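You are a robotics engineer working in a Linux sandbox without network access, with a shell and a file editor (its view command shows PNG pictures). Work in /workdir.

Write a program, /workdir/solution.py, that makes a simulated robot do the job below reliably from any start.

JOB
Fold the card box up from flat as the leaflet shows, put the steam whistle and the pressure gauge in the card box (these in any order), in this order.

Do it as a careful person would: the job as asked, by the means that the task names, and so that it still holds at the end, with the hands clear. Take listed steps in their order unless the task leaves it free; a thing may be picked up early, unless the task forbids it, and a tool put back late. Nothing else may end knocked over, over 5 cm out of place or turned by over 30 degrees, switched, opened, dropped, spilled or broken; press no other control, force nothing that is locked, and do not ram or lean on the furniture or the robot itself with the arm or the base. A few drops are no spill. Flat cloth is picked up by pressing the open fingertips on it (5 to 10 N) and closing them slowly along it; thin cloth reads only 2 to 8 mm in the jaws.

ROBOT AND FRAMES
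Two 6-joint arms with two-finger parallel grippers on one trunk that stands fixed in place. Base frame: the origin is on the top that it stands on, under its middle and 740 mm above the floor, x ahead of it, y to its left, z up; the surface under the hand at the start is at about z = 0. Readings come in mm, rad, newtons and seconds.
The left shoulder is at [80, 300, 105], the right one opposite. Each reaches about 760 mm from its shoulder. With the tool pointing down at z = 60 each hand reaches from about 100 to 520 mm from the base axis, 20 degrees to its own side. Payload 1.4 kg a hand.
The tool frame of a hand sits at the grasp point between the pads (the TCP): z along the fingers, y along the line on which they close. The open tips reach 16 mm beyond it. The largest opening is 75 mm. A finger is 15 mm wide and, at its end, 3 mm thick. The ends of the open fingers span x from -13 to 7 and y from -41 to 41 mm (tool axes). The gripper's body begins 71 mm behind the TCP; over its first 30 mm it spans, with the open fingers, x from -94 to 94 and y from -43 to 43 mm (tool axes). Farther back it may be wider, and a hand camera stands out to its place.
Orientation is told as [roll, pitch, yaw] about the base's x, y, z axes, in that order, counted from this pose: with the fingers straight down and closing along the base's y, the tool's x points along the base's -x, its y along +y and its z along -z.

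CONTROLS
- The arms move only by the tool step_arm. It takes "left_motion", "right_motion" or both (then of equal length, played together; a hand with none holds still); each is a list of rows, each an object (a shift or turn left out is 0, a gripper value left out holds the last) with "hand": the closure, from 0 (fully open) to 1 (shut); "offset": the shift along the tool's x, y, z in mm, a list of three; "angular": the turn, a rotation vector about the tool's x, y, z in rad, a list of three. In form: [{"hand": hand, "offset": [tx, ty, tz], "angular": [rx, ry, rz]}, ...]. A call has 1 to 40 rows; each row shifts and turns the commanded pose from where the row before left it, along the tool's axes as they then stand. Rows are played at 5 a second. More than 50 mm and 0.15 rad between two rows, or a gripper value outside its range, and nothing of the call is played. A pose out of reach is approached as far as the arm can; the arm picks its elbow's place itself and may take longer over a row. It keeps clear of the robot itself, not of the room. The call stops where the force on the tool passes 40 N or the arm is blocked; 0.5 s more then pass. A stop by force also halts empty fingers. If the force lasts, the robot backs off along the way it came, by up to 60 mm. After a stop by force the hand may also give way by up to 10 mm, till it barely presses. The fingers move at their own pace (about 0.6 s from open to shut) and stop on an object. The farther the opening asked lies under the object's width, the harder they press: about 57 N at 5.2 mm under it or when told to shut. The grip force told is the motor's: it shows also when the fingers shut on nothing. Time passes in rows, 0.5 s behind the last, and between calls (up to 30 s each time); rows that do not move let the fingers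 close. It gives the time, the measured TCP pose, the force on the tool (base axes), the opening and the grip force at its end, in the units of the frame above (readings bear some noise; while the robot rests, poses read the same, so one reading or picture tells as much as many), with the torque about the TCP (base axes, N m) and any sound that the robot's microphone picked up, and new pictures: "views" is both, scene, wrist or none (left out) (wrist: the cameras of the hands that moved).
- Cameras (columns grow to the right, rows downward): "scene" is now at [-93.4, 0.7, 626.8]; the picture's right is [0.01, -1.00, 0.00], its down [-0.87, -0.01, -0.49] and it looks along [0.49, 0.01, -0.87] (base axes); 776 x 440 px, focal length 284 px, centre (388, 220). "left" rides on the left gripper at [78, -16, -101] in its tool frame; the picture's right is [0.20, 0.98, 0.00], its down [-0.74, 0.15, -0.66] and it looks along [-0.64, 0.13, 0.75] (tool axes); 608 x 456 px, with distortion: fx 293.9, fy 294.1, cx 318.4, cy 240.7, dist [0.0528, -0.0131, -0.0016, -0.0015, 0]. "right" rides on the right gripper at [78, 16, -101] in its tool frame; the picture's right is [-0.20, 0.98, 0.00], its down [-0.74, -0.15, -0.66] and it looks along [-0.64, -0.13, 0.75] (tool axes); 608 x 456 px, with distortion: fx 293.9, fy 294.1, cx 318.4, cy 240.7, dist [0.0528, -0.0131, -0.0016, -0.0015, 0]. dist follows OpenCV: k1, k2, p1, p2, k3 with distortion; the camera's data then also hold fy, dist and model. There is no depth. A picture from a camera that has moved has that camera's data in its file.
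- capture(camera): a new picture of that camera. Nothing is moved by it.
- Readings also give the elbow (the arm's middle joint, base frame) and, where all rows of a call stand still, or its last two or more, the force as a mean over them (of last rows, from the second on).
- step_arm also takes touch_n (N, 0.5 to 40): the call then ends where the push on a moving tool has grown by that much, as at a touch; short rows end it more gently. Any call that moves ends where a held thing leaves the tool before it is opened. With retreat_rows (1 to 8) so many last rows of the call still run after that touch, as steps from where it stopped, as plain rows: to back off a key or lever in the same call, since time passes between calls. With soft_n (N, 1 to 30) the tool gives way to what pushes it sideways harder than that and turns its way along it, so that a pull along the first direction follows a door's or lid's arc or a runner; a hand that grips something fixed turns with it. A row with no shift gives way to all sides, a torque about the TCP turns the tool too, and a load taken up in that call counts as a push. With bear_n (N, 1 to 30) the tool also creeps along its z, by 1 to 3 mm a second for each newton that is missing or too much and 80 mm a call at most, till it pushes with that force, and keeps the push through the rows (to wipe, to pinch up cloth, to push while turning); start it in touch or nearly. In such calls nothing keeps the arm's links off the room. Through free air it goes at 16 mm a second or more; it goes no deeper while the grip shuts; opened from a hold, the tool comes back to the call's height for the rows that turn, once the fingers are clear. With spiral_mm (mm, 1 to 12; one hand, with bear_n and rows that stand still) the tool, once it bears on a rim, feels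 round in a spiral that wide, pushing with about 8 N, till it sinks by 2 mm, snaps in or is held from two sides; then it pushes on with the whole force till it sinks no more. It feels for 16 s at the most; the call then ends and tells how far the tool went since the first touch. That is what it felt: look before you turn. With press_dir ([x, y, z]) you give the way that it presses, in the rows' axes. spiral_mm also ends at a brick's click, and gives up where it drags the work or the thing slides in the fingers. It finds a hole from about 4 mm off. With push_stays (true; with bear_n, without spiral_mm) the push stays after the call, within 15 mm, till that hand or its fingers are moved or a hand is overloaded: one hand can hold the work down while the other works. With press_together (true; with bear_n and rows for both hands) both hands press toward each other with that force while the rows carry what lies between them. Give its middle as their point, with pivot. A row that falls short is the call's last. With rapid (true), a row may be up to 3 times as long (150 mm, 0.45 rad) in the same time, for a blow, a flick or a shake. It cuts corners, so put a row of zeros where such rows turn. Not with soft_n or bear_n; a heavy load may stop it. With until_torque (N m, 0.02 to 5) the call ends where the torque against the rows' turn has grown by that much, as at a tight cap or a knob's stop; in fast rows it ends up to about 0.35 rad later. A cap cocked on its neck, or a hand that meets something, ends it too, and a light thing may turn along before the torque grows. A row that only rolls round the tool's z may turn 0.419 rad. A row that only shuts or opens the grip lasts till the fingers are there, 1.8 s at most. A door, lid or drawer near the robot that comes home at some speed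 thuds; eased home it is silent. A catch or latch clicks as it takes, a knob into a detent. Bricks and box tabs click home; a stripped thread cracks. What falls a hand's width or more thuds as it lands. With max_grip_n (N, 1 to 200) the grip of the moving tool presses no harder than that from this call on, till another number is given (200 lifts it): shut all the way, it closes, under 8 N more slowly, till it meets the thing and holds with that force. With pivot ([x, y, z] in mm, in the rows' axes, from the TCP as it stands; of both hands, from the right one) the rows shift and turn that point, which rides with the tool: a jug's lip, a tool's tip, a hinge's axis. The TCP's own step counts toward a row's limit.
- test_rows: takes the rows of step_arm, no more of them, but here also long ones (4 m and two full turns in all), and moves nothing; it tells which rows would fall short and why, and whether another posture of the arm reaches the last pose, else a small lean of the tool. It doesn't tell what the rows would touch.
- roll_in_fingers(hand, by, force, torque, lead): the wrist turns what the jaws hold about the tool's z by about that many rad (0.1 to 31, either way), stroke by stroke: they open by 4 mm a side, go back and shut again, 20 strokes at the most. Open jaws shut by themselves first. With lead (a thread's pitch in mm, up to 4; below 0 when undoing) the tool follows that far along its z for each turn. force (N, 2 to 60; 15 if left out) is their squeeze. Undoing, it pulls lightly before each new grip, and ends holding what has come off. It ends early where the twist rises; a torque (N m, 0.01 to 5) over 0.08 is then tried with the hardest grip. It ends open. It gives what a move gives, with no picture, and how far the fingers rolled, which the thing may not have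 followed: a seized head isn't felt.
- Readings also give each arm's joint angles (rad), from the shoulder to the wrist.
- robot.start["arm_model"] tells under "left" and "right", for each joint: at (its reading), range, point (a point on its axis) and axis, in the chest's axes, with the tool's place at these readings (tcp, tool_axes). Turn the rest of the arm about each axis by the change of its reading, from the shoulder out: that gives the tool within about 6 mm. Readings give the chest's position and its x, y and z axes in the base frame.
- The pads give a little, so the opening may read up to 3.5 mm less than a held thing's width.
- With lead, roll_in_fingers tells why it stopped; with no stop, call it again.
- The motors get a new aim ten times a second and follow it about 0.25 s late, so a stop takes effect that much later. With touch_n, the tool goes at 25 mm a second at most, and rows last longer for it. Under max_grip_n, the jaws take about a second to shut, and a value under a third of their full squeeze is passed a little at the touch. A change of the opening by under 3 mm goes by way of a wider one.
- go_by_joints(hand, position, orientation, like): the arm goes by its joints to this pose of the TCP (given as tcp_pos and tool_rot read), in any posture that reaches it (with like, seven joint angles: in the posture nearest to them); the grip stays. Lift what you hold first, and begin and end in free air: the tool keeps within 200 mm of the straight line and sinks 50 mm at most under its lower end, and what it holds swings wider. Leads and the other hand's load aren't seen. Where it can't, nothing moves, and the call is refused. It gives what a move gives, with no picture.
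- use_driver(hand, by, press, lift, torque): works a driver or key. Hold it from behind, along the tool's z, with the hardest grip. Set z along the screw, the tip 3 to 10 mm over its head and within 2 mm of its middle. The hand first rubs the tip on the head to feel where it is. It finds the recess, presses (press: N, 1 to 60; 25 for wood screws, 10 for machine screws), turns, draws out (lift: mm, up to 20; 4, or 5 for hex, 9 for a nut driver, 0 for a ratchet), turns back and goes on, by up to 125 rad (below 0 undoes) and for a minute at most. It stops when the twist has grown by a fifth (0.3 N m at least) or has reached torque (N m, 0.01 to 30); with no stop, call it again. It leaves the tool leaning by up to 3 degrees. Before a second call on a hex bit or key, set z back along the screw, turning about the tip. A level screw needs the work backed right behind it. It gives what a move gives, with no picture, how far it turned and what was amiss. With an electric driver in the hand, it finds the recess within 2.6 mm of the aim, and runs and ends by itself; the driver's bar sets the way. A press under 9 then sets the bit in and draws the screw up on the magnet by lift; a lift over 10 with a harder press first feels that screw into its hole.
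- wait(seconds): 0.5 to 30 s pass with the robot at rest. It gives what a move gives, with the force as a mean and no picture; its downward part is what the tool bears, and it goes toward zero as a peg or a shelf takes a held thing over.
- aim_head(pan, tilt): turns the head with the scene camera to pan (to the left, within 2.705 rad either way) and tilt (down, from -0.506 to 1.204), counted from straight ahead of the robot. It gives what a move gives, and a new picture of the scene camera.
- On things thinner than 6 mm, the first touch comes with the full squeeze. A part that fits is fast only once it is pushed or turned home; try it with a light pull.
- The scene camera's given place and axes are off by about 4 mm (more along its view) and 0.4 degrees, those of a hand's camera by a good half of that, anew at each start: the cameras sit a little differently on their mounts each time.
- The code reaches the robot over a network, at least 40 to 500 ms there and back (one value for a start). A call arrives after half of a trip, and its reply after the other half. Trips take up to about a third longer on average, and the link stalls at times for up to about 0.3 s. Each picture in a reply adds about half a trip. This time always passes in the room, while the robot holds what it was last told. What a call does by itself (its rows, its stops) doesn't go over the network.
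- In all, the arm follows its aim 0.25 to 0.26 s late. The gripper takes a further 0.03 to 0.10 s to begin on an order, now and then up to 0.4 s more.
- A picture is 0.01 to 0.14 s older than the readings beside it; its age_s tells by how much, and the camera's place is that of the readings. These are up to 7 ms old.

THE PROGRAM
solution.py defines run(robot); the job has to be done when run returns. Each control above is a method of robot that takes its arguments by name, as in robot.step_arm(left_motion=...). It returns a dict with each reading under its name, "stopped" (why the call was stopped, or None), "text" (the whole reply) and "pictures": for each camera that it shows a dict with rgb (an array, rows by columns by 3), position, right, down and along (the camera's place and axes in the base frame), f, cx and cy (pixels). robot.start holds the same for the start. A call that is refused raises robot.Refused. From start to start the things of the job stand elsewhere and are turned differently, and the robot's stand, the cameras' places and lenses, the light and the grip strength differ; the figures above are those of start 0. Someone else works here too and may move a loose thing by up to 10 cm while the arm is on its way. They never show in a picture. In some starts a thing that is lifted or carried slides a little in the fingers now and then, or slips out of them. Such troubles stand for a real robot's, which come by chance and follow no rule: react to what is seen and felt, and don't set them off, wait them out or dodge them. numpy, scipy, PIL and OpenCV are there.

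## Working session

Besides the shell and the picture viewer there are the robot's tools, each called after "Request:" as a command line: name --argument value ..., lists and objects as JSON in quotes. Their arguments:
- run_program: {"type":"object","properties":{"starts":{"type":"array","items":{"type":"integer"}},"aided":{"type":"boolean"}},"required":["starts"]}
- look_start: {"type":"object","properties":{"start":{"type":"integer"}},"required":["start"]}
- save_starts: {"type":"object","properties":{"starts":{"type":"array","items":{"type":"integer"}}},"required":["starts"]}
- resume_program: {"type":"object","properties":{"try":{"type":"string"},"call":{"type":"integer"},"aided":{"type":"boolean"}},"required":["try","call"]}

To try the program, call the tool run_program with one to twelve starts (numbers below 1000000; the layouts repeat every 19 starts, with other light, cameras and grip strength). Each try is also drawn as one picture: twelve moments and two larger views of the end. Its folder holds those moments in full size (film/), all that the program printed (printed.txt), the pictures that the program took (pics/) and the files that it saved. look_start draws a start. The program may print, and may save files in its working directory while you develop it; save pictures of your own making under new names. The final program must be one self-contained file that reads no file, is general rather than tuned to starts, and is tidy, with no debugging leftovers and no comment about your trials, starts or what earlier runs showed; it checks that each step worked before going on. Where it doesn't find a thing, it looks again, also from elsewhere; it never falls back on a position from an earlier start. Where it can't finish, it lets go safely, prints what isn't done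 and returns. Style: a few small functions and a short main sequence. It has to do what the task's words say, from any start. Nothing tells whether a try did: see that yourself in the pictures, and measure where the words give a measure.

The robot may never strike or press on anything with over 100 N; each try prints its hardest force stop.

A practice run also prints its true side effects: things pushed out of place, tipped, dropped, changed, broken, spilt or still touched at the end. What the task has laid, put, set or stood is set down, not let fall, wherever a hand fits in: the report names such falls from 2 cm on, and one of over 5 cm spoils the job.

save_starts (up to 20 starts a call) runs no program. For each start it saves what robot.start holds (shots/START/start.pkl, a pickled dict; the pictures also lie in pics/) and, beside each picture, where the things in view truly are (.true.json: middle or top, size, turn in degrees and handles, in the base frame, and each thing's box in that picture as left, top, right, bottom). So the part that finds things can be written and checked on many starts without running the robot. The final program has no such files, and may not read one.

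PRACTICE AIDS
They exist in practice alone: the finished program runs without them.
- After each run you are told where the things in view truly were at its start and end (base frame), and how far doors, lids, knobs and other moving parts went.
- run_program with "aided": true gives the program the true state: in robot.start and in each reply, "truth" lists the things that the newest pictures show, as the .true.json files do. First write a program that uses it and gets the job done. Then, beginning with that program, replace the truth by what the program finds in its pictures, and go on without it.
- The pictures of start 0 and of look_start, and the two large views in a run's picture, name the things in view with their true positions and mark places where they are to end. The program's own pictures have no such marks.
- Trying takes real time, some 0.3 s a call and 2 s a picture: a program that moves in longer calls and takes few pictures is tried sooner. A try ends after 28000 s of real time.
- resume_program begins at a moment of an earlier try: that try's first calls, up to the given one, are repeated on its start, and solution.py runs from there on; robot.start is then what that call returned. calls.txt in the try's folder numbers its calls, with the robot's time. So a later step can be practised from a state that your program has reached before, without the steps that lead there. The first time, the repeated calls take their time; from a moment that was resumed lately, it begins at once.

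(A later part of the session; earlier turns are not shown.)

```bash
cd /workdir; wc -l src/*.py dev/*.py dev/*.sh; cat src/a_geom.py src/b_arm.py src/c_card.py
```

```text
    86 src/a_geom.py
   117 src/b_arm.py
   113 src/c_card.py
   248 src/d_world.py
   129 src/d_world2.py
   229 src/e_move.py
   434 src/f_fold.py
   278 src/g_things.py
    64 dev/base.py
    87 dev/dbg.py
    64 dev/dbg2.py
    44 dev/dry.py
    17 dev/e1.py
    45 dev/e10.py
    24 dev/e11.py
     4 dev/e12.py
     5 dev/e13.py
     5 dev/e14.py
     6 dev/e15.py
     9 dev/e16.py
     3 dev/e17.py
    17 dev/e18.py
    73 dev/e19.py
    18 dev/e2.py
    11 dev/e20.py
    43 dev/e21.py
   102 dev/e22.py
   126 dev/e23.py
   138 dev/e24.py
   146 dev/e25.py
   137 dev/e26.py
    84 dev/e27.py
    11 dev/e3.py
    18 dev/e4.py
    26 dev/e5.py
    21 dev/e6.py
    17 dev/e7.py
    34 dev/e8.py
    41 dev/e9.py
    56 dev/fit0.py
    19 dev/hull.py
    26 dev/kin.py
    43 dev/lib.py
    10 dev/mont.py
   321 dev/old_f_fold.py
    30 dev/viz.py
     1 dev/last.sh
     2 dev/mk.sh
     2 dev/s.sh
    15 dev/t.sh
    19 dev/v.sh
     1 dev/view.sh
     2 dev/w.sh
  3621 total
import contextlib
import functools
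import re

import cv2
import numpy as np
from scipy.spatial.transform import Rotation

# Lengths are in mm and forces in N. Angles are in rad, except fold angles and
# hand attitudes, which are in degrees.
LEFT, RIGHT = 1, -1
NAME = {LEFT: "left", RIGHT: "right"}
UP = np.array([0.0, 0.0, 1.0])
TOOL_DOWN = np.diag([-1.0, 1.0, -1.0])


class Trouble(Exception):
    """A step that could not be brought to its end."""


class Moved(Trouble):
    """Something was found, but not where the step needs it."""


def vec(*values):
    return np.array(values, float)


def turn(vector):
    return cv2.Rodrigues(np.asarray(vector, float))[0]


def turn_vector(matrix):
    return Rotation.from_matrix(matrix).as_rotvec()


def attitude(yaw, pitch=0.0, roll=0.0):
    """Tool axes: yaw is where the fingers' sloping side points, pitch leans the tips that way."""
    return Rotation.from_euler("xyz", [roll, -pitch, yaw], degrees=True).as_matrix() @ TOOL_DOWN


def heading_of(tool):
    return np.degrees(np.arctan2(-tool[1, 0], -tool[0, 0]))


def wrap(angle, period=2 * np.pi):
    return (angle + period / 2) % period - period / 2


class Camera:
    """A picture and the place that it was taken from."""

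    def __init__(self, picture, position=None, axes=None):
        self.picture = picture
        self.rgb = picture["rgb"]
        self.position = np.array(picture["position"], float) if position is None else position
        self.axes = np.array([picture[k] for k in ("right", "down", "along")], float) if axes is None else axes
        self.focal = vec(picture["f"], picture.get("fy", picture["f"]))
        self.centre = vec(picture["cx"], picture["cy"])
        self.dist = np.array(picture.get("dist", [0] * 5), float)

    def project(self, points):
        local = (np.asarray(points, float) - self.position) @ self.axes.T
        depth = np.maximum(local[..., 2], 1.0)
        x, y = local[..., 0] / depth, local[..., 1] / depth
        k1, k2, p1, p2 = self.dist[:4]
        r2 = np.minimum(x * x + y * y, 2.5)
        gain = 1 + k1 * r2 + k2 * r2 * r2
        bent = np.stack([x * gain + 2 * p1 * x * y + p2 * (r2 + 2 * x * x),
                         y * gain + 2 * p2 * x * y + p1 * (r2 + 2 * y * y)], -1)
        return np.where(local[..., 2:] > 5, np.clip(bent, -9, 9) * self.focal + self.centre, -1e4)

    def rays(self, pixels):
        ideal = (np.asarray(pixels, float).reshape(-1, 1, 2) - self.centre) / self.focal
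        ideal = cv2.undistortPoints(ideal, np.eye(3), self.dist).reshape(-1, 2)
        return np.c_[ideal, np.ones(len(ideal))] @ self.axes

    def on_plane(self, pixels, height):
        rays = self.rays(pixels)
        return self.position + rays * ((height - self.position[2]) / np.minimum(rays[:, 2:], -1e-3))

    def inside(self, pixels, margin=4):
        size = np.array(self.rgb.shape[1::-1])
        return ((pixels > margin) & (pixels < size - 1 - margin)).all(-1)


# ---------------------------------------------------------------- arms

JOINTS = [0, 1, 3, 4, 5, 6]
STIFFNESS = vec(80, 80, 80, 10, 10, 10) * 1000      # N mm per rad
FRICTION_LAG = np.radians([0.25, 0.58, 0.54, 0.33, 0.48, 0.43])
OPENING = 75.0
TIP = vec(0, 0, 16)                                 # middle of the fingertips' end, tool axes


class Arm:
    """Kinematics of one arm, with what it reads and what it was last told."""

    def __init__(self, start, side):
        self.side, self.name = side, NAME[side]
        model = start["arm_model"][self.name]
        chest, origin = np.array(start["chest axes"]).T, np.array(start["chest position"])
        self.home = np.array(model["at"])[JOINTS]
        self.range = np.array(model["range"])[JOINTS]
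        self.points = np.array(model["point"])[JOINTS] @ chest.T + origin
        axes = np.array(model["axis"])[JOINTS] @ chest.T
        self.axes = axes / np.linalg.norm(axes, axis=1, keepdims=True)
        self.tcp = chest @ model["tcp"] + origin
        self.tool = Rotation.from_matrix(chest @ np.array(model["tool_axes"]).T).as_matrix()
        self.aim, self.meant = self.home.copy(), self.home.copy()
        self.lag, self.trim = np.zeros(6), np.zeros(6)
        self.gap, self.load, self.adrift = OPENING, np.zeros((2, 3)), False
        self.read(start)
        (tcp, tool), camera = self.chain(self.joints)[:2], Camera(start["pictures"][self.name])
        self.mount, self.mount_checked = ((camera.position - tcp) @ tool, camera.axes @ tool), False

    def chain(self, joints):
        """TCP, tool axes, and a point and the axis of every joint."""
        rotation, shift, points, axes = np.eye(3), np.zeros(3), [], []
        for point, axis, angle in zip(self.points, self.axes, joints - self.home):
            points.append(rotation @ point + shift)
            axes.append(rotation @ axis)
            step = turn(axis * angle)
            shift = shift + rotation @ (point - step @ point)
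            rotation = rotation @ step
        return rotation @ self.tcp + shift, rotation @ self.tool, np.array(points), np.array(axes)

    def tip(self, joints):
        tcp, tool = self.chain(joints)[:2]
        return tcp + tool @ TIP, tool

    def solve(self, tip, tool, joints, limits):
        """Joint angles for a pose of the fingertips, and the miss. At a joint's limit the tool's attitude yields."""
        for _ in range(30):
            tcp, now, points, axes = self.chain(joints)
            here = tcp + now @ TIP
            error = np.r_[tip - here, turn_vector(tool @ now.T)]
            jacobian, free = np.r_[np.cross(axes, here - points).T, axes.T], np.ones(6, bool)
            for weight in (vec(1, 1, 1, 100, 100, 100), vec(1, 1, 1, 30, 30, 30)):
                scaled = jacobian * free * weight[:, None]
                step = np.linalg.solve(scaled.T @ scaled + 9 * np.eye(6), scaled.T @ (error * weight))
                free &= np.where(step > 0, joints < limits[:, 1], joints > limits[:, 0])
                if free.all():
                    break
            if np.abs(step).max() < 2e-4:
                break
            joints = np.clip(joints + step * min(1, 0.4 / np.abs(step).max()), *limits.T)
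        return joints, np.linalg.norm(error * vec(1, 1, 1, 30, 30, 30))

    def give(self, joints, force, torque=(0, 0, 0)):
        """How far the soft joints must be led for the fingertips to push with a force."""
        tcp, tool, points, axes = self.chain(joints)
        return (np.cross(axes, tcp + tool @ TIP - points) @ force + axes @ torque) / STIFFNESS

    def read(self, reply):
        self.joints = np.array(reply[self.name + "_joint angles"])[JOINTS]
        self.width = reply[self.name + "_width"]
        self.force = np.array(reply[self.name + "_force"])  #DEBUG

    def lead(self, joints, force, torque):
        """The aim that brings the joints, against their friction and softness, to these angles under this load."""
        step = joints - self.meant
        self.lag = np.clip(self.lag + 3 * step, -FRICTION_LAG, FRICTION_LAG)
        self.trim = self.trim * np.exp(-np.abs(step).max() / 0.3)
        self.meant, self.load = joints, np.array([force, torque])
        return np.clip(joints + self.lag + self.trim + self.give(joints, force, torque), *(self.range + (0.02, -0.02)).T)

    def let_be(self):
        """After a call that was cut short, take the aim from the readings."""
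        self.meant, self.aim, self.adrift = self.joints.copy(), self.joints.copy(), True
        self.lag, self.trim, self.load = np.zeros(6), np.zeros(6), np.zeros((2, 3))

    def rows_needed(self, aim):
        (p0, r0), (p1, r1) = self.chain(self.aim)[:2], self.chain(aim)[:2]
        return 1 + int(max(np.linalg.norm(p1 - p0) / 45, np.linalg.norm(turn_vector(r0.T @ r1)) / 0.14))

    def row_to(self, aim, gap):
        (p0, r0), (p1, r1) = self.chain(self.aim)[:2], self.chain(aim)[:2]
        self.aim, self.gap = aim, gap
        return {"offset": (r0.T @ (p1 - p0)).tolist(), "angular": turn_vector(r0.T @ r1).tolist(),
                "hand": float(np.clip(1 - gap / OPENING, 0, 1))}


def finger_rims(width):
    """Points along the long edges of both fingers, in tool axes."""
    sections = np.array([(-72, -94, 27), (-42, -52, 17), (-20, -32, 8), (14, -4, 3)])
    return np.array([(x, side * (width / 2 + y), z) for z in np.arange(14, -72, -2) for side in (1, -1)
                     for x in (7, np.interp(z, *sections.T[:2])) for y in (0, np.interp(z, *sections.T[::2]))])


def hand_hulls(width):
    """Convex pieces of a hand in tool axes, the two fingers' first."""
    hulls = []
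    for sections in ([(14, -4, 3), (-20, -32, 8)], [(-20, -32, 8), (-42, -52, 17), (-72, -94, 27)]):
        for side in (1, -1):
            hulls.append([(x, side * (width / 2 + y), z) for z, back, thick in sections
                          for x in (7, back) for y in (0, thick)])
    hulls.append([(x, y, z) for x in (8, -96) for y in (-50, 50) for z in (-70, -106)])
    hulls.append([(x, y, z) for x in (-12, -78) for y in (-32, 32) for z in (-106, -225)])
    hulls.append([(x, y, z) for x in (0, 108) for y in (-30, 30) for z in (-96, -132)])
    return [np.array(hull, float) for hull in hulls]


# ---------------------------------------------------------------- the blank
# The box's own frame: origin under the floor's middle, x across, y along, z up.

THICK = 3.0
HALF_WIDTH, HALF_LENGTH = 61.5, 93.2
WALL_EDGE, EAR_CREASE, TOP_CREASE, INNER_CREASE, INNER_EDGE = 109.5, 90.0, 141.3, 148.0, 194.3
NEAR, FAR = -1, 1
WALLS = [("wall", s) for s in (NEAR, FAR)]
EARS = [("ear", s, t) for t in (LEFT, RIGHT) for s in (NEAR, FAR)]
ENDS = [(part, t) for t in (LEFT, RIGHT) for part in ("outer", "top", "inner")]
HINGES = WALLS + EARS + ENDS
PANELS = ["floor"] + HINGES


def describe(panel):
    """A panel's parent, a point and the axis of its crease, its outline and its cut edges, all laid flat."""
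    if panel == "floor":
        outline = [(s * HALF_WIDTH, t * HALF_LENGTH) for s, t in ((1, 1), (-1, 1), (-1, -1), (1, -1))]
        slot = [(19.5, 84.5), (19.5, 89.1), (45.2, 89.1), (45.2, 84.5), (19.5, 84.5)]
        cuts = [(vec(*slot[::s * t][i]) * (s, t), vec(*slot[::s * t][i + 1]) * (s, t))
                for s in (1, -1) for t in (1, -1) for i in range(4)]
        return None, None, None, np.array(outline), cuts
    kind, s, t = panel[0], panel[1], panel[-1]
    if kind == "wall":
        parent, mirror, cut = "floor", (s, 1), [1]
        outline = [(HALF_WIDTH, -EAR_CREASE), (WALL_EDGE, -EAR_CREASE), (WALL_EDGE, EAR_CREASE), (HALF_WIDTH, EAR_CREASE)]
    elif kind == "ear":
        parent, mirror, cut = ("wall", s), (s, t), [1, 2, 3, 5]
        outline = [(64.9, EAR_CREASE), (107.5, EAR_CREASE), (105.4, 122.4), (91.6, 147.5), (68, 147.5), (64.9, 143.5)]
    else:
        parent, mirror, cut, y0, y1, x0, x1 = {
            "outer": ("floor", (1, t), [1, 3], HALF_LENGTH, TOP_CREASE, 63, 63),
            "top": (("outer", t), (1, t), [], TOP_CREASE, INNER_CREASE, 59.1, 58.7),
            "inner": (("top", t), (1, t), [1, 2, 3], INNER_CREASE, INNER_EDGE, 58.7, 55.9)}[kind]
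        outline = [(-x0, y0), (x0, y0), (x1, y1), (-x1, y1)]
    cuts = [(outline[i], outline[(i + 1) % len(outline)]) for i in cut]
    if kind == "inner":
        tab = INNER_EDGE + 3.1
        cuts[1:2] = [((a, y), (b, y)) for a, b, y in ((55.9, 46, INNER_EDGE), (41, 24, tab), (18, -18, INNER_EDGE),
                                                     (-24, -41, tab), (-46, -55.9, INNER_EDGE))]
    cuts = [(vec(*a) * mirror, vec(*b) * mirror)[::mirror[0] * mirror[1]] for a, b in cuts]
    outline = (np.array(outline, float) * mirror)[::mirror[0] * mirror[1]]
    if kind == "wall":
        return parent, vec(s * HALF_WIDTH, 0, THICK / 2), vec(0, -s, 0), outline, cuts
    return parent, vec(0, np.abs(outline[:, 1]).min() * t, THICK / 2), vec(t, 0, 0), outline, cuts


SHAPE = {panel: describe(panel) for panel in PANELS}


def edge_samples(spacing=4.0):
    """Points along all cut edges: their panel's number, place, and the edge's direction."""
    samples = []
    for number, panel in enumerate(PANELS):
        for a, b in SHAPE[panel][4]:
            length = np.linalg.norm(b - a)
            count = max(1, int(length / spacing))
            samples += [(number, *(a + (b - a) * (i + 0.5) / count), *((b - a) / length)) for i in range(count)]
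    samples = np.array(samples)
    return samples[:, 0].astype(int), samples[:, 1:3], samples[:, 3:5]


EDGE_PANEL, EDGE_POINT, EDGE_ALONG = edge_samples()


def carried_by(panel):
    return [] if panel == "floor" else [panel] + carried_by(SHAPE[panel][0])


CARRIES = np.array([[hinge in carried_by(panel) for hinge in HINGES] for panel in PANELS])


def panel_frames(folds, rotation=np.eye(3), origin=np.zeros(3)):
    """For every panel the turn and shift that take it from the flat blank to its place."""
    frames = {"floor": (rotation, origin)}
    for panel in HINGES:
        parent, point, axis = SHAPE[panel][:3]
        bend, (rotation, origin) = turn(axis * np.radians(folds.get(panel, 0))), frames[parent]
        frames[panel] = rotation @ bend, origin + rotation @ (point - bend @ point)
    return frames


def panel_hulls(frames):
    """Points around every panel."""
    hulls = []
    for panel, (rotation, origin) in frames.items():
        outline = SHAPE[panel][3]
        rim = np.linspace(outline, np.roll(outline, -1, 0), 6, endpoint=False).reshape(-1, 2)
        hulls.append(np.concatenate([rim @ rotation[:, :2].T + origin + z * rotation[:, 2] for z in (0, THICK)]))
    return hulls


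def beyond(outline, points):
    """How far points lie outside a convex outline."""
    along = np.roll(outline, -1, 0) - outline
    along /= np.linalg.norm(along, axis=1, keepdims=True)
    offset = points[..., None, :2] - outline
    return (along[:, 1] * offset[..., 0] - along[:, 0] * offset[..., 1]).max(-1)


def hidden(frames, eye, points, owners):
    """Which points lie behind another panel, seen from the eye."""
    covered = np.zeros(len(points), bool)
    for number, panel in enumerate(PANELS):
        rotation, origin = frames[panel]
        start = (eye - origin) @ rotation - UP * THICK / 2
        end = (points - origin) @ rotation - UP * THICK / 2
        crosses = (end[:, 2] * np.sign(start[2]) < -1) & (owners != number)
        share = start[2] / np.where(crosses, start[2] - end[:, 2], 1)
        covered |= crosses & (beyond(SHAPE[panel][3], start + (end - start) * share[:, None]) < 2)
    return covered
```

```bash
cd /workdir; cat src/d_world.py
```

```text
# ---------------------------------------------------------------- seeing the box

BOX, FOLDS, HEAD = slice(0, 3), slice(3, 15), slice(27, 33)
SLACK = {LEFT: slice(15, 21), RIGHT: slice(21, 27)}


def card_coloured(rgb):
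    red, green, blue = np.moveaxis(np.asarray(rgb, np.float32), -1, 0)
    return (red - green > 0.06 * red) & (green > blue) & (red > 30)


def table_coloured(rgb):
    red, green, blue = np.moveaxis(np.asarray(rgb, np.float32), -1, 0)
    return (green - red > 0.025 * green) & (green - blue > -0.02 * green) & (green - np.minimum(red, blue) > 0.09 * green + 1)


def silhouette(camera, hulls, margin):
    mask = np.zeros(camera.rgb.shape[:2], np.uint8)
    for pixels in map(camera.project, hulls):
        pixels = pixels[pixels[:, 0] > -9999]
        if len(pixels) > 2:
            cv2.fillConvexPoly(mask, cv2.convexHull(pixels.round().astype(np.int32)), 1)
    return cv2.dilate(mask, np.ones((2 * margin + 1,) * 2, np.uint8)) > 0


def steepest_fall(values, strength, steps, reach):
    """Along each line of values: the place of the strongest fall within reach, and its strength."""
    score = np.minimum(strength, 0.5) * np.exp(-0.5 * (steps / reach[:, None]) ** 2) + 0.2 * strength
    best, rows = np.argmax(score * (np.abs(steps) <= reach[:, None]), 1), np.arange(len(values))
    slope = np.pad(values[:, 5:-7] - values[:, 7:-5], ((0, 0), (1, 1)), constant_values=-1e3)
    for _ in range(3):
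        best = best + np.argmax([slope[rows, best + k] for k in range(3)], 0) - 1
    before, peak, after = (slope[rows, best + k] for k in range(3))
    shift = np.clip(0.25 * (before - after) / np.minimum(before - 2 * peak + after, -1e-6), -0.25, 0.25)
    return steps[best] + shift, strength[rows, best] > 0.13


def find_edges(image, pixels, normals, rims, reach):
    """For every pixel, how far along its normal the card's face darkens and the table begins, and whether they do."""
    steps = np.arange(-reach.max() - 3, reach.max() + 3.01, 0.5)
    side = normals[:, None, ::-1] * (1, -1)

    def colours(shift):
        line = pixels[:, None] + (steps + shift[:, None])[..., None] * normals[:, None]
        return sum(cv2.remap(image, (line + k * side).astype(np.float32), None, cv2.INTER_LINEAR,
                             borderMode=cv2.BORDER_REPLICATE) for k in (-1, 0, 1)) / 3

    face, rim = colours(0 * rims), colours(rims)
    red, warmth = face[..., 0], rim[..., 0] - rim[..., 1]
    darkening = (red[:, 4:-8] - red[:, 8:-4]) / (red[:, 4:-8] + 20) * card_coloured(face[:, :-12])
    greening = (warmth[:, 4:-8] - warmth[:, 8:-4]) / (warmth[:, :-12] - warmth[:, 12:] + 10).clip(10)
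    greening *= card_coloured(rim[:, :-12]) & table_coloured(rim[:, 12:])
    return np.swapaxes([steepest_fall(values, strength, steps[6:-6], reach)
                        for values, strength in ((red, darkening), (warmth, greening))], 0, 1)


class World:
    """A Kalman estimate of the box's place, its folds, and what the arms and the head misread."""

    def __init__(self, arms):
        self.arms = arms
        self.state = np.zeros(33)
        self.cover = np.diag(np.r_[8, 8, 0.05, [0.01] * 12, [np.radians(3)] * 12, [3] * 3, [0.006] * 3] ** 2)

    def doubt(self, part, spread):
        index = np.arange(len(self.state))[part]
        self.cover[index, index] += np.square(spread)

    def fold(self, hinge):
        return self.state[FOLDS][HINGES.index(hinge)]

    def assume(self, part, value, spread):
        self.state[part] = value
        self.cover[part, :] = self.cover[:, part] = 0
        self.doubt(part, spread)

    def expect(self, folds):
        for hinge, angle in folds.items():
            self.assume(FOLDS.start + HINGES.index(hinge), angle, 11 if hinge in EARS else 7)

    def touch(self, arm, height):
        """Take in that an arm's fingertips are at a known height."""
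        joints = self.true_joints(arm)
        tip, (_, _, points, axes) = arm.tip(joints)[0], arm.chain(joints)
        gain = np.zeros(len(self.state))
        gain[SLACK[arm.side]] = np.cross(axes, tip - points)[:, 2]
        share = self.cover @ gain / (gain @ self.cover @ gain + 1)
        self.state += share * (height - tip[2])
        self.cover -= np.outer(share, gain @ self.cover)

    def frame(self, state=None):
        x, y, yaw = (self.state if state is None else state)[BOX]
        return turn(UP * yaw), vec(x, y, 0)

    def panels(self, state=None):
        state = self.state if state is None else state
        return panel_frames(dict(zip(HINGES, state[FOLDS])), *self.frame(state))

    def true_joints(self, arm, state=None):
        return arm.joints + (self.state if state is None else state)[SLACK[arm.side]]

    def camera(self, picture, arm, state=None):
        state = self.state if state is None else state
        if arm is None:
            given, error = Camera(picture), state[HEAD]
            return Camera(picture, given.position + error[:3] @ given.axes, given.axes @ turn(error[3:] @ given.axes).T)
        tcp, tool = arm.chain(self.true_joints(arm, state))[:2]
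        return Camera(picture, tcp + tool @ arm.mount[0], arm.mount[1] @ tool.T)

    def robot_hulls(self, viewer):
        """The convex pieces of the robot that may stand in a camera's way."""
        hulls, cube = [], 42 * np.r_[np.eye(3), -np.eye(3)]
        for arm in self.arms.values():
            tcp, tool, points, _ = arm.chain(self.true_joints(arm))
            hand = [hull @ tool.T + tcp for hull in hand_hulls(arm.width)]
            hulls += hand[:4] if arm is viewer else hand + [np.r_[a + cube, b + cube] for a, b in zip(points[:4], points[1:5])]
        return hulls

    def edges_in_view(self, camera, arm, state):
        """The cut edges that a camera should see: pixels, normals, and how they shift with the state."""
        frames = self.panels(state)
        rotation = np.array([frames[p][0] for p in PANELS])[EDGE_PANEL]
        origin = np.array([frames[p][1] for p in PANELS])[EDGE_PANEL]
        place = np.einsum("nij,nj->ni", rotation[..., :2], EDGE_POINT) + origin
        sight = camera.position - place
        facing = (sight * rotation[..., 2]).sum(1) / np.linalg.norm(sight, axis=1)
        place += rotation[..., 2] * THICK * (facing > 0)[:, None]
        back = place - rotation[..., 2] * THICK * np.sign(facing)[:, None]
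        pixels = camera.project(place)
        keep = np.flatnonzero(camera.inside(pixels) & (np.abs(facing) > 0.1))
        keep = keep[~hidden(frames, camera.position, place[keep], EDGE_PANEL[keep])]
        place, pixels, rotation = place[keep], pixels[keep], rotation[keep]
        shift = np.stack([camera.project(place + 0.1 * axis) - pixels for axis in np.eye(3)], -1) / 0.1
        along = np.einsum("nai,nij,nj->na", shift, rotation[..., :2], EDGE_ALONG[keep])
        out = np.einsum("nai,nij,nj->na", shift, rotation[..., :2], EDGE_ALONG[keep, ::-1] * (1, -1))
        normals = along[:, ::-1] * (1, -1) / np.maximum(np.linalg.norm(along, axis=1, keepdims=True), 1e-9)
        normals *= np.sign((normals * out).sum(1))[:, None]
        gain = np.einsum("na,nai->ni", normals, shift)
        rims = np.maximum((gain * (back[keep] - place)).sum(1), 0)

        def about(points, axes):
            return np.einsum("ni,nki->nk", gain, np.cross(axes, place[:, None] - points))

        jacobian = np.zeros((len(keep), len(state)))
        jacobian[:, BOX] = np.c_[gain[:, :2], about(frames["floor"][1][None], UP[None])]
        creases = np.array([(frames[h][0] @ SHAPE[h][1] + frames[h][1], frames[h][0] @ SHAPE[h][2]) for h in HINGES])
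        jacobian[:, FOLDS] = np.radians(about(creases[:, 0], creases[:, 1])) * CARRIES[EDGE_PANEL[keep]]
        if arm is None:
            jacobian[:, HEAD] = -np.c_[gain @ camera.axes.T, about(camera.position[None], camera.axes)]
        else:
            jacobian[:, SLACK[arm.side]] = -about(*arm.chain(self.true_joints(arm, state))[2:])
        return pixels, normals, rims, jacobian

    def fit(self, views):
        """Fit the state to the card's edges in the views. Gives it, its covariance, and the edges matched and missed."""
        state, prior = self.state.copy(), np.linalg.inv(self.cover)
        for limit in (40, 28, 18, 12, 8, 5, 3, 2.5, 2.5):
            found = []
            for view in views:
                pixels, normals, rims, jacobian = self.edges_in_view(self.camera(view.picture, view.arm, state), view.arm, state)
                if len(pixels):
                    reach = np.clip(2.5 * np.sqrt(((jacobian @ self.cover) * jacobian).sum(1)), 2.5, limit)
                    offset, good = find_edges(view.image, pixels, normals, rims, reach)
                    good = (good > 0) & view.clear(pixels + normals * offset[..., None])
                    found.append((offset.T, good.T, jacobian, reach[:, None] / 4 + (0, 0.4), view.clear(pixels)))
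            if not found:
                return self.state, self.cover, 0, 0
            offset, good, jacobian, scale, clear = (np.concatenate(part) for part in zip(*found))
            step = np.zeros(len(state))
            for _ in range(6):
                weight = good / (scale ** 2 + (offset - (jacobian @ step)[:, None]) ** 2) / 4
                information = prior + (jacobian.T * weight.sum(1)) @ jacobian
                step = np.linalg.solve(information, jacobian.T @ (weight * offset).sum(1) + prior @ (self.state - state))
            state += step
        matched = (good & (np.abs(offset - (jacobian @ step)[:, None]) < (1.3, 1.8))).any(1)
        return state, np.linalg.inv(information), (matched & clear).sum(), (~matched & clear).sum()

    def misfit(self, view, state):
        """The areas where a state has card but the table shows, and where card shows but the state has none."""
        camera, hulls = self.camera(view.picture, view.arm, state), panel_hulls(self.panels(state))
        core = cv2.erode(silhouette(camera, hulls, 0).astype(np.uint8), np.ones((5, 5), np.uint8)) > 0
        pixel = (np.linalg.norm(camera.position - self.frame(state)[1]) / camera.focal[0]) ** 2
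        return pixel * vec((core & view.table).sum(), (~silhouette(camera, hulls, 2) & view.card).sum())

    def update(self, views, outcomes=({},)):
        """Adopt the folds among the outcomes that the views bear out best, the first in doubt. Tells whether they do."""
        self.doubt(FOLDS, np.where(np.abs(self.state[FOLDS]) > 3, 2, 0.2))
        before, trials = (self.state, self.cover), []
        for folds in outcomes:
            self.state, self.cover = (part.copy() for part in before)
            self.expect(folds)
            state, cover, matched, missed = self.fit(views)
            bare, stray = np.mean([self.misfit(view, state) for view in views], 0)
            score = matched - missed / 2 - (bare + stray / 2) / 20 + 12 * (not trials)
            trials.append((score, matched >= max(20, 0.6 * missed) and bare < 900, state, cover, matched, missed, bare))
        _, sound, state, cover = max(trials, key=lambda trial: trial[0])[:4]
        self.trials = trials  #DEBUG
        self.state, self.cover = (state, cover) if sound else before
        return sound


class View:
    """A picture, the arm whose hand took it (None: the head), and where the robot does not hide the room in it."""

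    def __init__(self, world, picture, arm):
        self.picture, self.arm, self.camera = picture, arm, world.camera(picture, arm)
        self.image = cv2.GaussianBlur(picture["rgb"].astype(np.float32), (0, 0), 0.7)
        self.open = np.pad(~silhouette(self.camera, world.robot_hulls(arm), 4)[4:-4, 4:-4], 4)
        self.table, self.card = table_coloured(self.image) & self.open, card_coloured(self.image) & self.open

    def clear(self, pixels):
        column, row = np.moveaxis(np.clip(pixels + 0.5, 0, np.array(self.open.shape[::-1]) - 1).astype(int), -1, 0)
        return self.open[row, column]


def finger_apex(camera, guess):
    """The pixel of a fingertip's end near a guess, or None."""
    x, y = np.round(guess).astype(int)
    patch = cv2.resize(camera.rgb[y - 20:y + 30, x - 22:x + 23].astype(np.float32), None, fx=4, fy=4,
                       interpolation=cv2.INTER_CUBIC).max(-1)
    patch = cv2.GaussianBlur(patch, (0, 0), 2)
    finger, ground = np.percentile(patch[-60:], 25), np.percentile(patch[:40], 30)
    if ground - finger < 12:
        return None
    _, labels = cv2.connectedComponents((patch < finger + 0.5 * (ground - finger)).astype(np.uint8))
    rows, columns = np.nonzero(labels == np.bincount(labels[-1], minlength=2)[1:].argmax() + 1)
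    if not len(rows) or rows.min() < 8:
        return None
    end = rows < rows.min() + 8
    return vec(x - 22, y - 20) + (vec(columns[end].mean(), rows.min()) + 0.5) / 4 - 0.5


def correct_mount(arm, picture):
    """Put the place of a hand's camera on the tool right by the open fingertips that it sees. Tells whether it could."""
    camera = Camera(picture, *arm.mount)
    ends = np.array([(7, side * (arm.width / 2 + 1.3), 14) for side in (-1, 1)])
    seen = [finger_apex(camera, pixel) for pixel in camera.project(ends)]
    if any(pixel is None for pixel in seen):
        return False
    jacobian = np.stack([(camera.project(ends - axis) - camera.project(ends)).ravel() for axis in np.eye(3)], 1)
    error = (np.array(seen) - camera.project(ends)).ravel()
    shift = np.linalg.solve(jacobian.T @ jacobian + 0.1 * np.eye(3), jacobian.T @ error)
    if np.abs(error - jacobian @ shift).max() > 2 or np.linalg.norm(shift) > 9:
        return False
    arm.mount = camera.position + shift, camera.axes
    return True
```

```bash
cd /workdir; cat src/d_world2.py src/e_move.py
```

```text
# ---------------------------------------------------------------- finding things
# A picture is sorted into ground, warm and white, laid out on the table's plane, and matched with a thing's shadow.

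WARM, WHITE, AROUND = (-1, 1, -0.2), (-1, -0.3, 1.5), (0.5, -1, -0.7)


def rod(y0, y1, r0, r1, height=14, sides=12):
    around = np.arange(sides) * 2 * np.pi / sides
    return np.array([(r * np.cos(a), y, height + r * np.sin(a)) for y, r in ((y0, r0), (y1, r1)) for a in around])


def drum(radius, z0, z1):
    return np.array([(radius * np.cos(a), radius * np.sin(a), z) for z in (z0, z1) for a in np.arange(20) * np.pi / 10])


class Thing:
    """Convex pieces with their colours, the headings and the width at which it is held, and where it was last seen."""

    def __init__(self, name, pieces, headings=(), width=0.0, period=2 * np.pi):
        self.name, self.pieces, self.headings, self.width, self.period = name, pieces, headings, width, period
        self.size = max(np.linalg.norm(points, axis=1).max() for points, _ in pieces)
        self.place, self.base = None, 0.0

    def hulls(self, place=None):
        x, y, yaw = self.place if place is None else place
        return [points @ turn(UP * yaw).T + (x, y, self.base) for points, _ in self.pieces]

    def distance(self, points):
        local = (points - (*self.place[:2], self.base)) @ turn(UP * self.place[2])
        return min(np.maximum(piece.min(0) - local, local - piece.max(0)).max(1).min() for piece, _ in self.pieces)


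def whistle():
    rods = (44, 58, 7, 7), (32, 44, 16, 16, 14, 6), (26, 32, 9, 9), (-42, 26, 14, 14), (-48, -42, 6, 14), (-58, -48, 4, 4)
    return Thing("steam whistle", [(rod(*sizes), WARM) for sizes in rods], (90, -90), 28, np.pi)


def gauge():
    pieces = [(rod(-44, -24, 6, 6, 8), WARM), (drum(25.5, 0, 23), WARM), (drum(21, 23, 23), WHITE)]
    return Thing("pressure gauge", pieces, (50, -50, 130, -130), 51)


def sort_colours(view, card=(), others=()):
    """Ground, warm and white layers of a view. Card within the given hulls counts as ground; other things as nothing."""
    hue, saturation, value = np.moveaxis(cv2.cvtColor(view.image / 255, cv2.COLOR_RGB2HSV), -1, 0)
    ground = view.table
    warm = ((hue > 15) & (hue < 66) & (value > 0.1) & ~ground) * np.clip((saturation - 0.17) / 0.16, 0, 1)
    white = (~ground & (value > (np.median(value[ground]) if ground.any() else 0.4)) & (saturation < 0.33)) * (1 - warm)
    on_card = silhouette(view.camera, card, 5) & view.card
    if on_card.sum() > 300:
        on_card &= (hue < np.percentile(hue[on_card], 35) + 5) & (warm > 0.6)
        ground, warm, white = ground | on_card, warm * ~on_card, white * ~on_card
    return (np.stack([ground, warm, white], -1) * (view.open & ~silhouette(view.camera, others, 1))[..., None]).astype(np.float32)


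def lay_out(camera, layers, spots):
    return cv2.remap(layers, camera.project(spots).astype(np.float32), None, cv2.INTER_LINEAR)


class Table:
    """A map of how far each spot of the table is from the leaflet, the room's walls and the table's edge."""

    LOW, PITCH = vec(0, -750), 5.0

    def __init__(self):
        x, y = np.meshgrid(np.arange(0, 800, self.PITCH), np.arange(-750, 750, self.PITCH), indexing="ij")
        self.spots, self.seen, self.distance = np.dstack([x, y, 0 * x]), 0, np.full(x.shape, 500.0)

    def add(self, camera, layers):
        self.seen = self.seen + lay_out(camera, layers, self.spots)
        taken = (self.seen[..., 1:].sum(-1) > self.seen[..., 0]).astype(np.uint8)
        taken = cv2.morphologyEx(taken, cv2.MORPH_CLOSE, np.ones((3, 3), np.uint8))
        taken = cv2.morphologyEx(taken, cv2.MORPH_OPEN, np.ones((15, 15), np.uint8))
        self.distance = np.minimum(cv2.distanceTransform(1 - taken, cv2.DIST_L2, 3) * self.PITCH, 500)

    def room(self, points):
        cells = np.clip((np.asarray(points)[..., :2] - self.LOW) / self.PITCH + 0.5, 0, np.array(self.distance.shape) - 1)
        return self.distance[tuple(np.moveaxis(cells.astype(int), -1, 0))]


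def stencil(thing, place, eye, pitch):
    """The weights with which a thing at a place shows on the plane under it, and the pixel of its origin."""
    shadows = [(eye + (hull - eye) * ((thing.base - eye[2]) / (hull[:, 2:] - eye[2])))[:, :2] - place[:2]
               for hull in thing.hulls(place)]
    band = int(round(max(2, 5 / pitch)))
    origin = band + 1 - np.floor(np.concatenate(shadows).min(0) / pitch).astype(int)
    size = np.ceil(np.concatenate(shadows).max(0) / pitch).astype(int) + origin + band + 2
    weights, body = np.zeros((*size[::-1], 3), np.float32), np.zeros(size[::-1], np.uint8)
    for shadow, (_, colour) in zip(shadows, thing.pieces):
        outline = cv2.convexHull(np.round((shadow / pitch + origin) * 16).astype(np.int32))
        cv2.fillConvexPoly(weights, outline, colour, shift=4)
        cv2.fillConvexPoly(body, outline, 1, shift=4)
    weights[cv2.dilate(body, np.ones((2 * band + 1,) * 2, np.uint8)) > body] = AROUND
    return weights / weights.max(-1).sum(), origin


def match(thing, camera, layers, table, middle, reach, yaws, pitch):
    """The best score, from -1 to 1, and place of a thing within reach of a spot of the table."""
    stencils = [stencil(thing, vec(*middle[:2], yaw), camera.position, pitch) for yaw in yaws]
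    margin = max(np.maximum(origin, weights.shape[1::-1] - origin).max() for weights, origin in stencils)
    half = np.ceil(reach / pitch * np.ones(2)).astype(int)
    x, y = np.meshgrid(*(centre + np.arange(-count - margin, count + margin + 1) * pitch for centre, count in zip(middle, half)))
    spots = np.dstack([x, y, 0 * x + thing.base])
    plan, found = lay_out(camera, layers, spots) * (table.room(spots) > 0)[..., None], []
    for yaw, (weights, origin) in zip(yaws, stencils):
        first, last = margin - origin, margin - origin + 2 * half + weights.shape[1::-1]
        _, score, _, where = cv2.minMaxLoc(cv2.matchTemplate(plan[first[1]:last[1], first[0]:last[0]], weights, cv2.TM_CCORR))
        found.append((score, vec(*middle[:2] + (where - half) * pitch, yaw)))
    return max(found, key=lambda result: result[0])


def locate(thing, camera, layers, table, middle, reach, yaws):
    """Search for a thing, coarsely and then finely. Gives the score and the place."""
    pitch = 6.0 if thing.size > 100 else 3.0
    _, place = match(thing, camera, layers, table, middle, reach, yaws, pitch)
    _, place = match(thing, camera, layers, table, place, 7 * pitch, yaws, pitch * 2 / 3)
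    return match(thing, camera, layers, table, place, 2 * pitch, place[2] + np.radians(np.arange(-10, 11, 2)), pitch / 3)


def fit_height(thing, camera, layers, table):
    """Slide a thing along the line of sight to where its size fits a near picture best."""
    spot, yaws, found = vec(*thing.place[:2], thing.base), thing.place[2] + np.radians([-3, -1, 0, 1, 3]), []
    for thing.base in spot[2] + np.arange(-12, 13, 3.0):
        middle = spot + (camera.position - spot) * (thing.base - spot[2]) / (camera.position[2] - spot[2])
        score, place = match(thing, camera, layers, table, middle, 4, yaws, 0.7)
        found.append((score - (thing.base / 60) ** 2, thing.base, place))
    _, thing.base, thing.place = max(found, key=lambda result: result[0])


# ---------------------------------------------------------------- moving

class Pose:
    """Where the fingertips go, how the hand is turned, its opening, and the force that it applies."""

    def __init__(self, tip, tool, gap=0.0, force=(0, 0, 0), torque=(0, 0, 0)):
        self.tip, self.tool, self.gap, self.force, self.torque = vec(*tip), tool, gap, vec(*force), vec(*torque)

    def moved(self, shift=(0, 0, 0), **changes):
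        return Pose(**{**vars(self), "tip": self.tip + shift, **changes})

    def within(self, rotation, origin):
        return Pose(origin + rotation @ self.tip, rotation @ self.tool, self.gap,
                    rotation @ self.force, rotation @ self.torque)

    def toward(self, other, share):
        def between(name):
            return getattr(self, name) * (1 - share) + getattr(other, name) * share

        return Pose(between("tip"), self.tool @ turn(share * turn_vector(self.tool.T @ other.tool)),
                    other.gap, between("force"), between("torque"))


class Cell:
    """The robot, moved in true poses: what the arms misread, their friction and their softness are allowed for."""

    def __init__(self, robot):
        self.robot = robot
        self.arms = {side: Arm(robot.start, side) for side in NAME}
        self.world, self.table, self.things = World(self.arms), Table(), (whistle(), gauge())
        self.work_place = vec(262, 0, 0)      # x, y and yaw of the box where both arms reach all its creases
        self.holder, self.carrier, self.clicks = None, None, 0
        self.reply = robot.start  #DEBUG

    def take(self, reply):
        self.reply = reply  #DEBUG
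        self.clicks += str(reply.get("heard")).count("click")
        for arm in self.arms.values():
            before = arm.joints
            arm.read(reply)
            moved = np.abs(arm.joints - before)
            self.world.doubt(SLACK[arm.side], np.minimum(moved, np.radians(0.2)) + 0.025 * moved)
        return reply

    def slack(self, side):
        return self.world.state[SLACK[side]]

    def meant(self, side):
        arm = self.arms[side]
        return Pose(*arm.tip(arm.meant + self.slack(side)), arm.gap, *arm.load)

    def actual(self, side):
        arm = self.arms[side]
        return Pose(*arm.tip(arm.joints + self.slack(side)), arm.width, *arm.load)

    def at_box(self, pose):
        return pose.within(*self.world.frame())

    def to_box(self, pose):
        rotation, origin = self.world.frame()
        return pose.within(rotation.T, -rotation.T @ origin)

    def reach(self, side, poses, joints=None):
        """The joint readings along poses, and the worst miss."""
        arm, slack = self.arms[side], self.slack(side)
        limits = arm.range + slack[:, None] + (0.04, -0.04)
        path, worst = [arm.meant if joints is None else joints], 0.0
        for pose in poses:
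            joints, miss = arm.solve(pose.tip, pose.tool, path[-1] + slack, limits)
            path.append(joints - slack)
            worst = max(worst, miss)
        return path[1:], worst

    def move(self, paths, step=25.0, rest=1, loosely=False, **options):
        """Lead one or both hands through their poses (base frame), by about step mm a row."""
        paths = {side: [self.meant(side)] + (path if isinstance(path, list) else [path]) for side, path in paths.items()}
        poses = {side: [] for side in paths}
        for leg in range(1, max(len(path) for path in paths.values()) + rest):
            legs = {side: (path[min(leg - 1, len(path) - 1)], path[min(leg, len(path) - 1)]) for side, path in paths.items()}
            count = max(max(np.linalg.norm(b.tip - a.tip) / step, np.linalg.norm(b.force - a.force) / 4,
                            np.linalg.norm(turn_vector(a.tool.T @ b.tool)) / min(0.12, step / 100), 1)
                        for a, b in legs.values())
            count = int(np.ceil(count - 1e-6))
            for side, (a, b) in legs.items():
                poses[side] += [a.toward(b, (i + 1) / count) for i in range(count)]
        reached = {side: self.reach(side, poses[side]) for side in paths}
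        for side, (_, miss) in reached.items():
            if miss > 6 and not loosely:
                raise Trouble(f"a pose is out of the {NAME[side]} arm's reach")
        self.play({side: [(self.arms[side].lead(joints, pose.force, pose.torque), pose.gap)
                                 for joints, pose in zip(reached[side][0], poses[side])] for side in paths},
                  loosely, **options)

    def go(self, side, poses, **options):
        """Lead one hand through poses given in the box's frame."""
        self.move({side: [self.at_box(pose) for pose in (poses if isinstance(poses, list) else [poses])]}, **options)

    def play(self, aims, loosely, restarts=8, **options):
        """Send (joint aim, opening) lists as rows. Card that springs in the fingers ends a call, and the rest is sent anew."""
        rows, steps = {side: [] for side in aims}, []
        for step, both in enumerate(zip(*aims.values())):
            count = max(self.arms[side].rows_needed(aim) for side, (aim, _) in zip(aims, both))
            steps += [step] * count
            for side, (aim, gap) in zip(aims, both):
                arm = self.arms[side]
                rows[side] += [arm.row_to(part, gap) for part in np.linspace(arm.aim, aim, count + 1)[1:]]
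        for first in range(0, len(steps), 40):
            motions = {NAME[side] + "_motion": some[first:first + 40] for side, some in rows.items()}
            reply = self.take(self.robot.step_arm(**motions, views="none", **options))
            why = reply["stopped"] or next((key for key in reply if "out of reach" in key), "")
            sprung = re.search(r"row (\d+).*held thing", why)
            if sprung and restarts and not self.carrier:
                note(self, why[:40], *aims)
                aims = {side: aims.get(side, [(arm.aim, arm.gap)] * (steps[-1] + 1))[steps[first + int(sprung[1]) - 1]:]
                        for side, arm in self.arms.items()}
                for arm in self.arms.values():
                    arm.aim, arm.adrift = arm.joints.copy(), True
                return self.play(aims, loosely, restarts - 1, **options)
            if why:
                note(self, "STOP " + why[:70], *aims)
                for arm in self.arms.values():
                    arm.let_be()
                if loosely:
                    return
                raise Trouble(why)

    def anchor(self, side):
        """In free air, make the robot's commanded pose the arm's aim again."""
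        arm = self.arms[side]
        tcp, tool = arm.chain(arm.aim)[:2]
        with contextlib.suppress(self.robot.Refused):
            self.take(self.robot.go_by_joints(
                hand=arm.name, position=tcp.tolist(), like=np.insert(arm.aim, 2, 0).tolist(),
                orientation=Rotation.from_matrix(tool @ TOOL_DOWN).as_euler("xyz").tolist()))
            arm.adrift = False

    def withdraw(self, side, height=80.0, opening=OPENING):
        """Let go and draw the hand up and out of the work."""
        arm, here = self.arms[side], self.actual(side)
        if here.tip[2] < height - 15:
            opened = arm.width > 1
            upright = Pose(here.tip + UP, attitude(heading_of(here.tool), 10) if opened else here.tool, arm.width + 3 * opened)
            loose = upright.moved(gap=opening * opened)
            self.move({side: [upright, loose, loose, loose.moved((height - here.tip[2]) * UP)]}, step=15, loosely=True, max_grip_n=200)
        if arm.adrift:
            self.anchor(side)
        if side == self.holder:
            self.holder = None

    def route(self, side, goal, height, early_height=None):
        """Poses that bring a hand over the table to a goal, around its shoulder and turned the way its wrist allows."""
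        start, shoulder = self.meant(side), self.arms[side].points[0] * (1, 1, 0)

        def bearing(pose):
            azimuth = np.degrees(np.arctan2(*(pose.tip - shoulder)[1::-1]))
            return np.radians(azimuth + wrap(heading_of(pose.tool) - azimuth, 360))

        swing, path = bearing(goal) - bearing(start), []
        keep_off = min(200, *(np.hypot(*(pose.tip - shoulder)[:2]) for pose in (start, goal)))
        for share in np.linspace(0, 1, 7):
            pose = start.toward(goal.moved(tool=turn(-UP * swing) @ goal.tool), share)
            out = (pose.tip - shoulder) * (1, 1, 0)
            least = np.interp(np.hypot(*(goal.tip - pose.tip)[:2]), (220, 280), (height, early_height or height))
            tip = shoulder + out * max(1, keep_off / np.linalg.norm(out)) + UP * max(pose.tip[2], least)
            path.append(Pose(tip, turn(UP * swing * share) @ pose.tool, goal.gap if share else start.gap))
        return path + [goal]

    def travel(self, goals, height=90.0, early_height=None, step=40.0, loosely=False):
        self.move({side: self.route(side, goal, height, early_height) for side, goal in goals.items()}, step, 1, loosely)

    def settle(self, side, tolerance=0.8, tries=3):
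        """Work off what friction has left of a move through free air."""
        arm = self.arms[side]
        for _ in range(tries):
            if np.linalg.norm(arm.tip(arm.meant)[0] - arm.tip(arm.joints)[0]) < tolerance:
                break
            error = (arm.meant - arm.joints) * (np.abs(arm.meant - arm.joints) > 0.0012)
            onward = error * arm.lag > 0
            lag = np.where(error == 0, arm.lag, np.sign(error) * FRICTION_LAG)
            arm.trim = arm.trim + error * np.where(onward & (lag == arm.lag), 1, 0.5)
            arm.lag = lag
            self.move({side: self.meant(side)}, rest=1)

    def view(self, side=None):
        """A new picture from a hand's camera, or from the head's."""
        name, arm = NAME.get(side, "scene"), self.arms.get(side)
        picture = self.robot.capture(camera=name)["pictures"][name]
        if arm and not arm.mount_checked and arm.width > 65:
            arm.mount_checked = correct_mount(arm, picture)
        return View(self.world, picture, arm)

    def find_box(self, views, outcomes=({},)):
        """Search the whole table, in the last of the views, for the box as it is folded now."""
        frames = panel_frames({**dict(zip(HINGES, self.world.state[FOLDS])), **outcomes[0]})
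        box = Thing("card box", [(hull, WARM) for hull in panel_hulls(frames)])
        score, place = locate(box, views[-1].camera, sort_colours(views[-1]), Table(), vec(320, 0), vec(240, 400),
                              self.world.state[2] + np.radians(np.arange(-90, 90, 10)))
        note(self, f"find_box {score:.2f} {place.round(2)}")
        if score > 0.3:
            self.world.assume(BOX, place, vec(8, 8, 0.05))
        return score > 0.3 and self.world.update(views, outcomes)

    def look(self, *sides, outcomes=({},)):
        """Bring the estimate of the box up to date from the named hands' cameras (None: the head's)."""
        views, before = [self.view(side) for side in sides], self.world.state[:2].copy()
        if not self.world.update(views, outcomes):
            views += [] if sides[-1] is None else [self.view()]
            if not (self.world.update(views, outcomes) or self.find_box(views, outcomes)):
                raise Trouble("the box cannot be made out")
        if np.linalg.norm(self.world.state[:2] - before) > 30:
            raise Moved("the box has moved")

    def find(self, thing, views, reach=None):
        """Bring a thing's place up to date, within reach of the last one or anywhere. Tells whether it was seen."""
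        middle, reach = (vec(330, 0), vec(250, 570)) if reach is None else (thing.place, reach)
        card, found = panel_hulls(self.world.panels()), []
        others = [hull for other in self.things if other is not thing and other.place is not None for hull in other.hulls()]
        for view in views:
            layers = sort_colours(view, card, others if np.ndim(reach) == 0 else ())
            found.append((*locate(thing, view.camera, layers, self.table, middle, reach, np.radians(np.arange(0, 360, 10))), view, layers))
        score, place, view, layers = max(found, key=lambda result: result[0])
        note(self, f"find {thing.name[-5:]} {[round(f[0], 2) for f in found]} {place[:2].round()} {np.degrees(place[2]):.0f}")
        if score > 0.5:
            thing.place = place
            if view.arm:
                fit_height(thing, view.camera, layers, self.table)
        return score > 0.5
```

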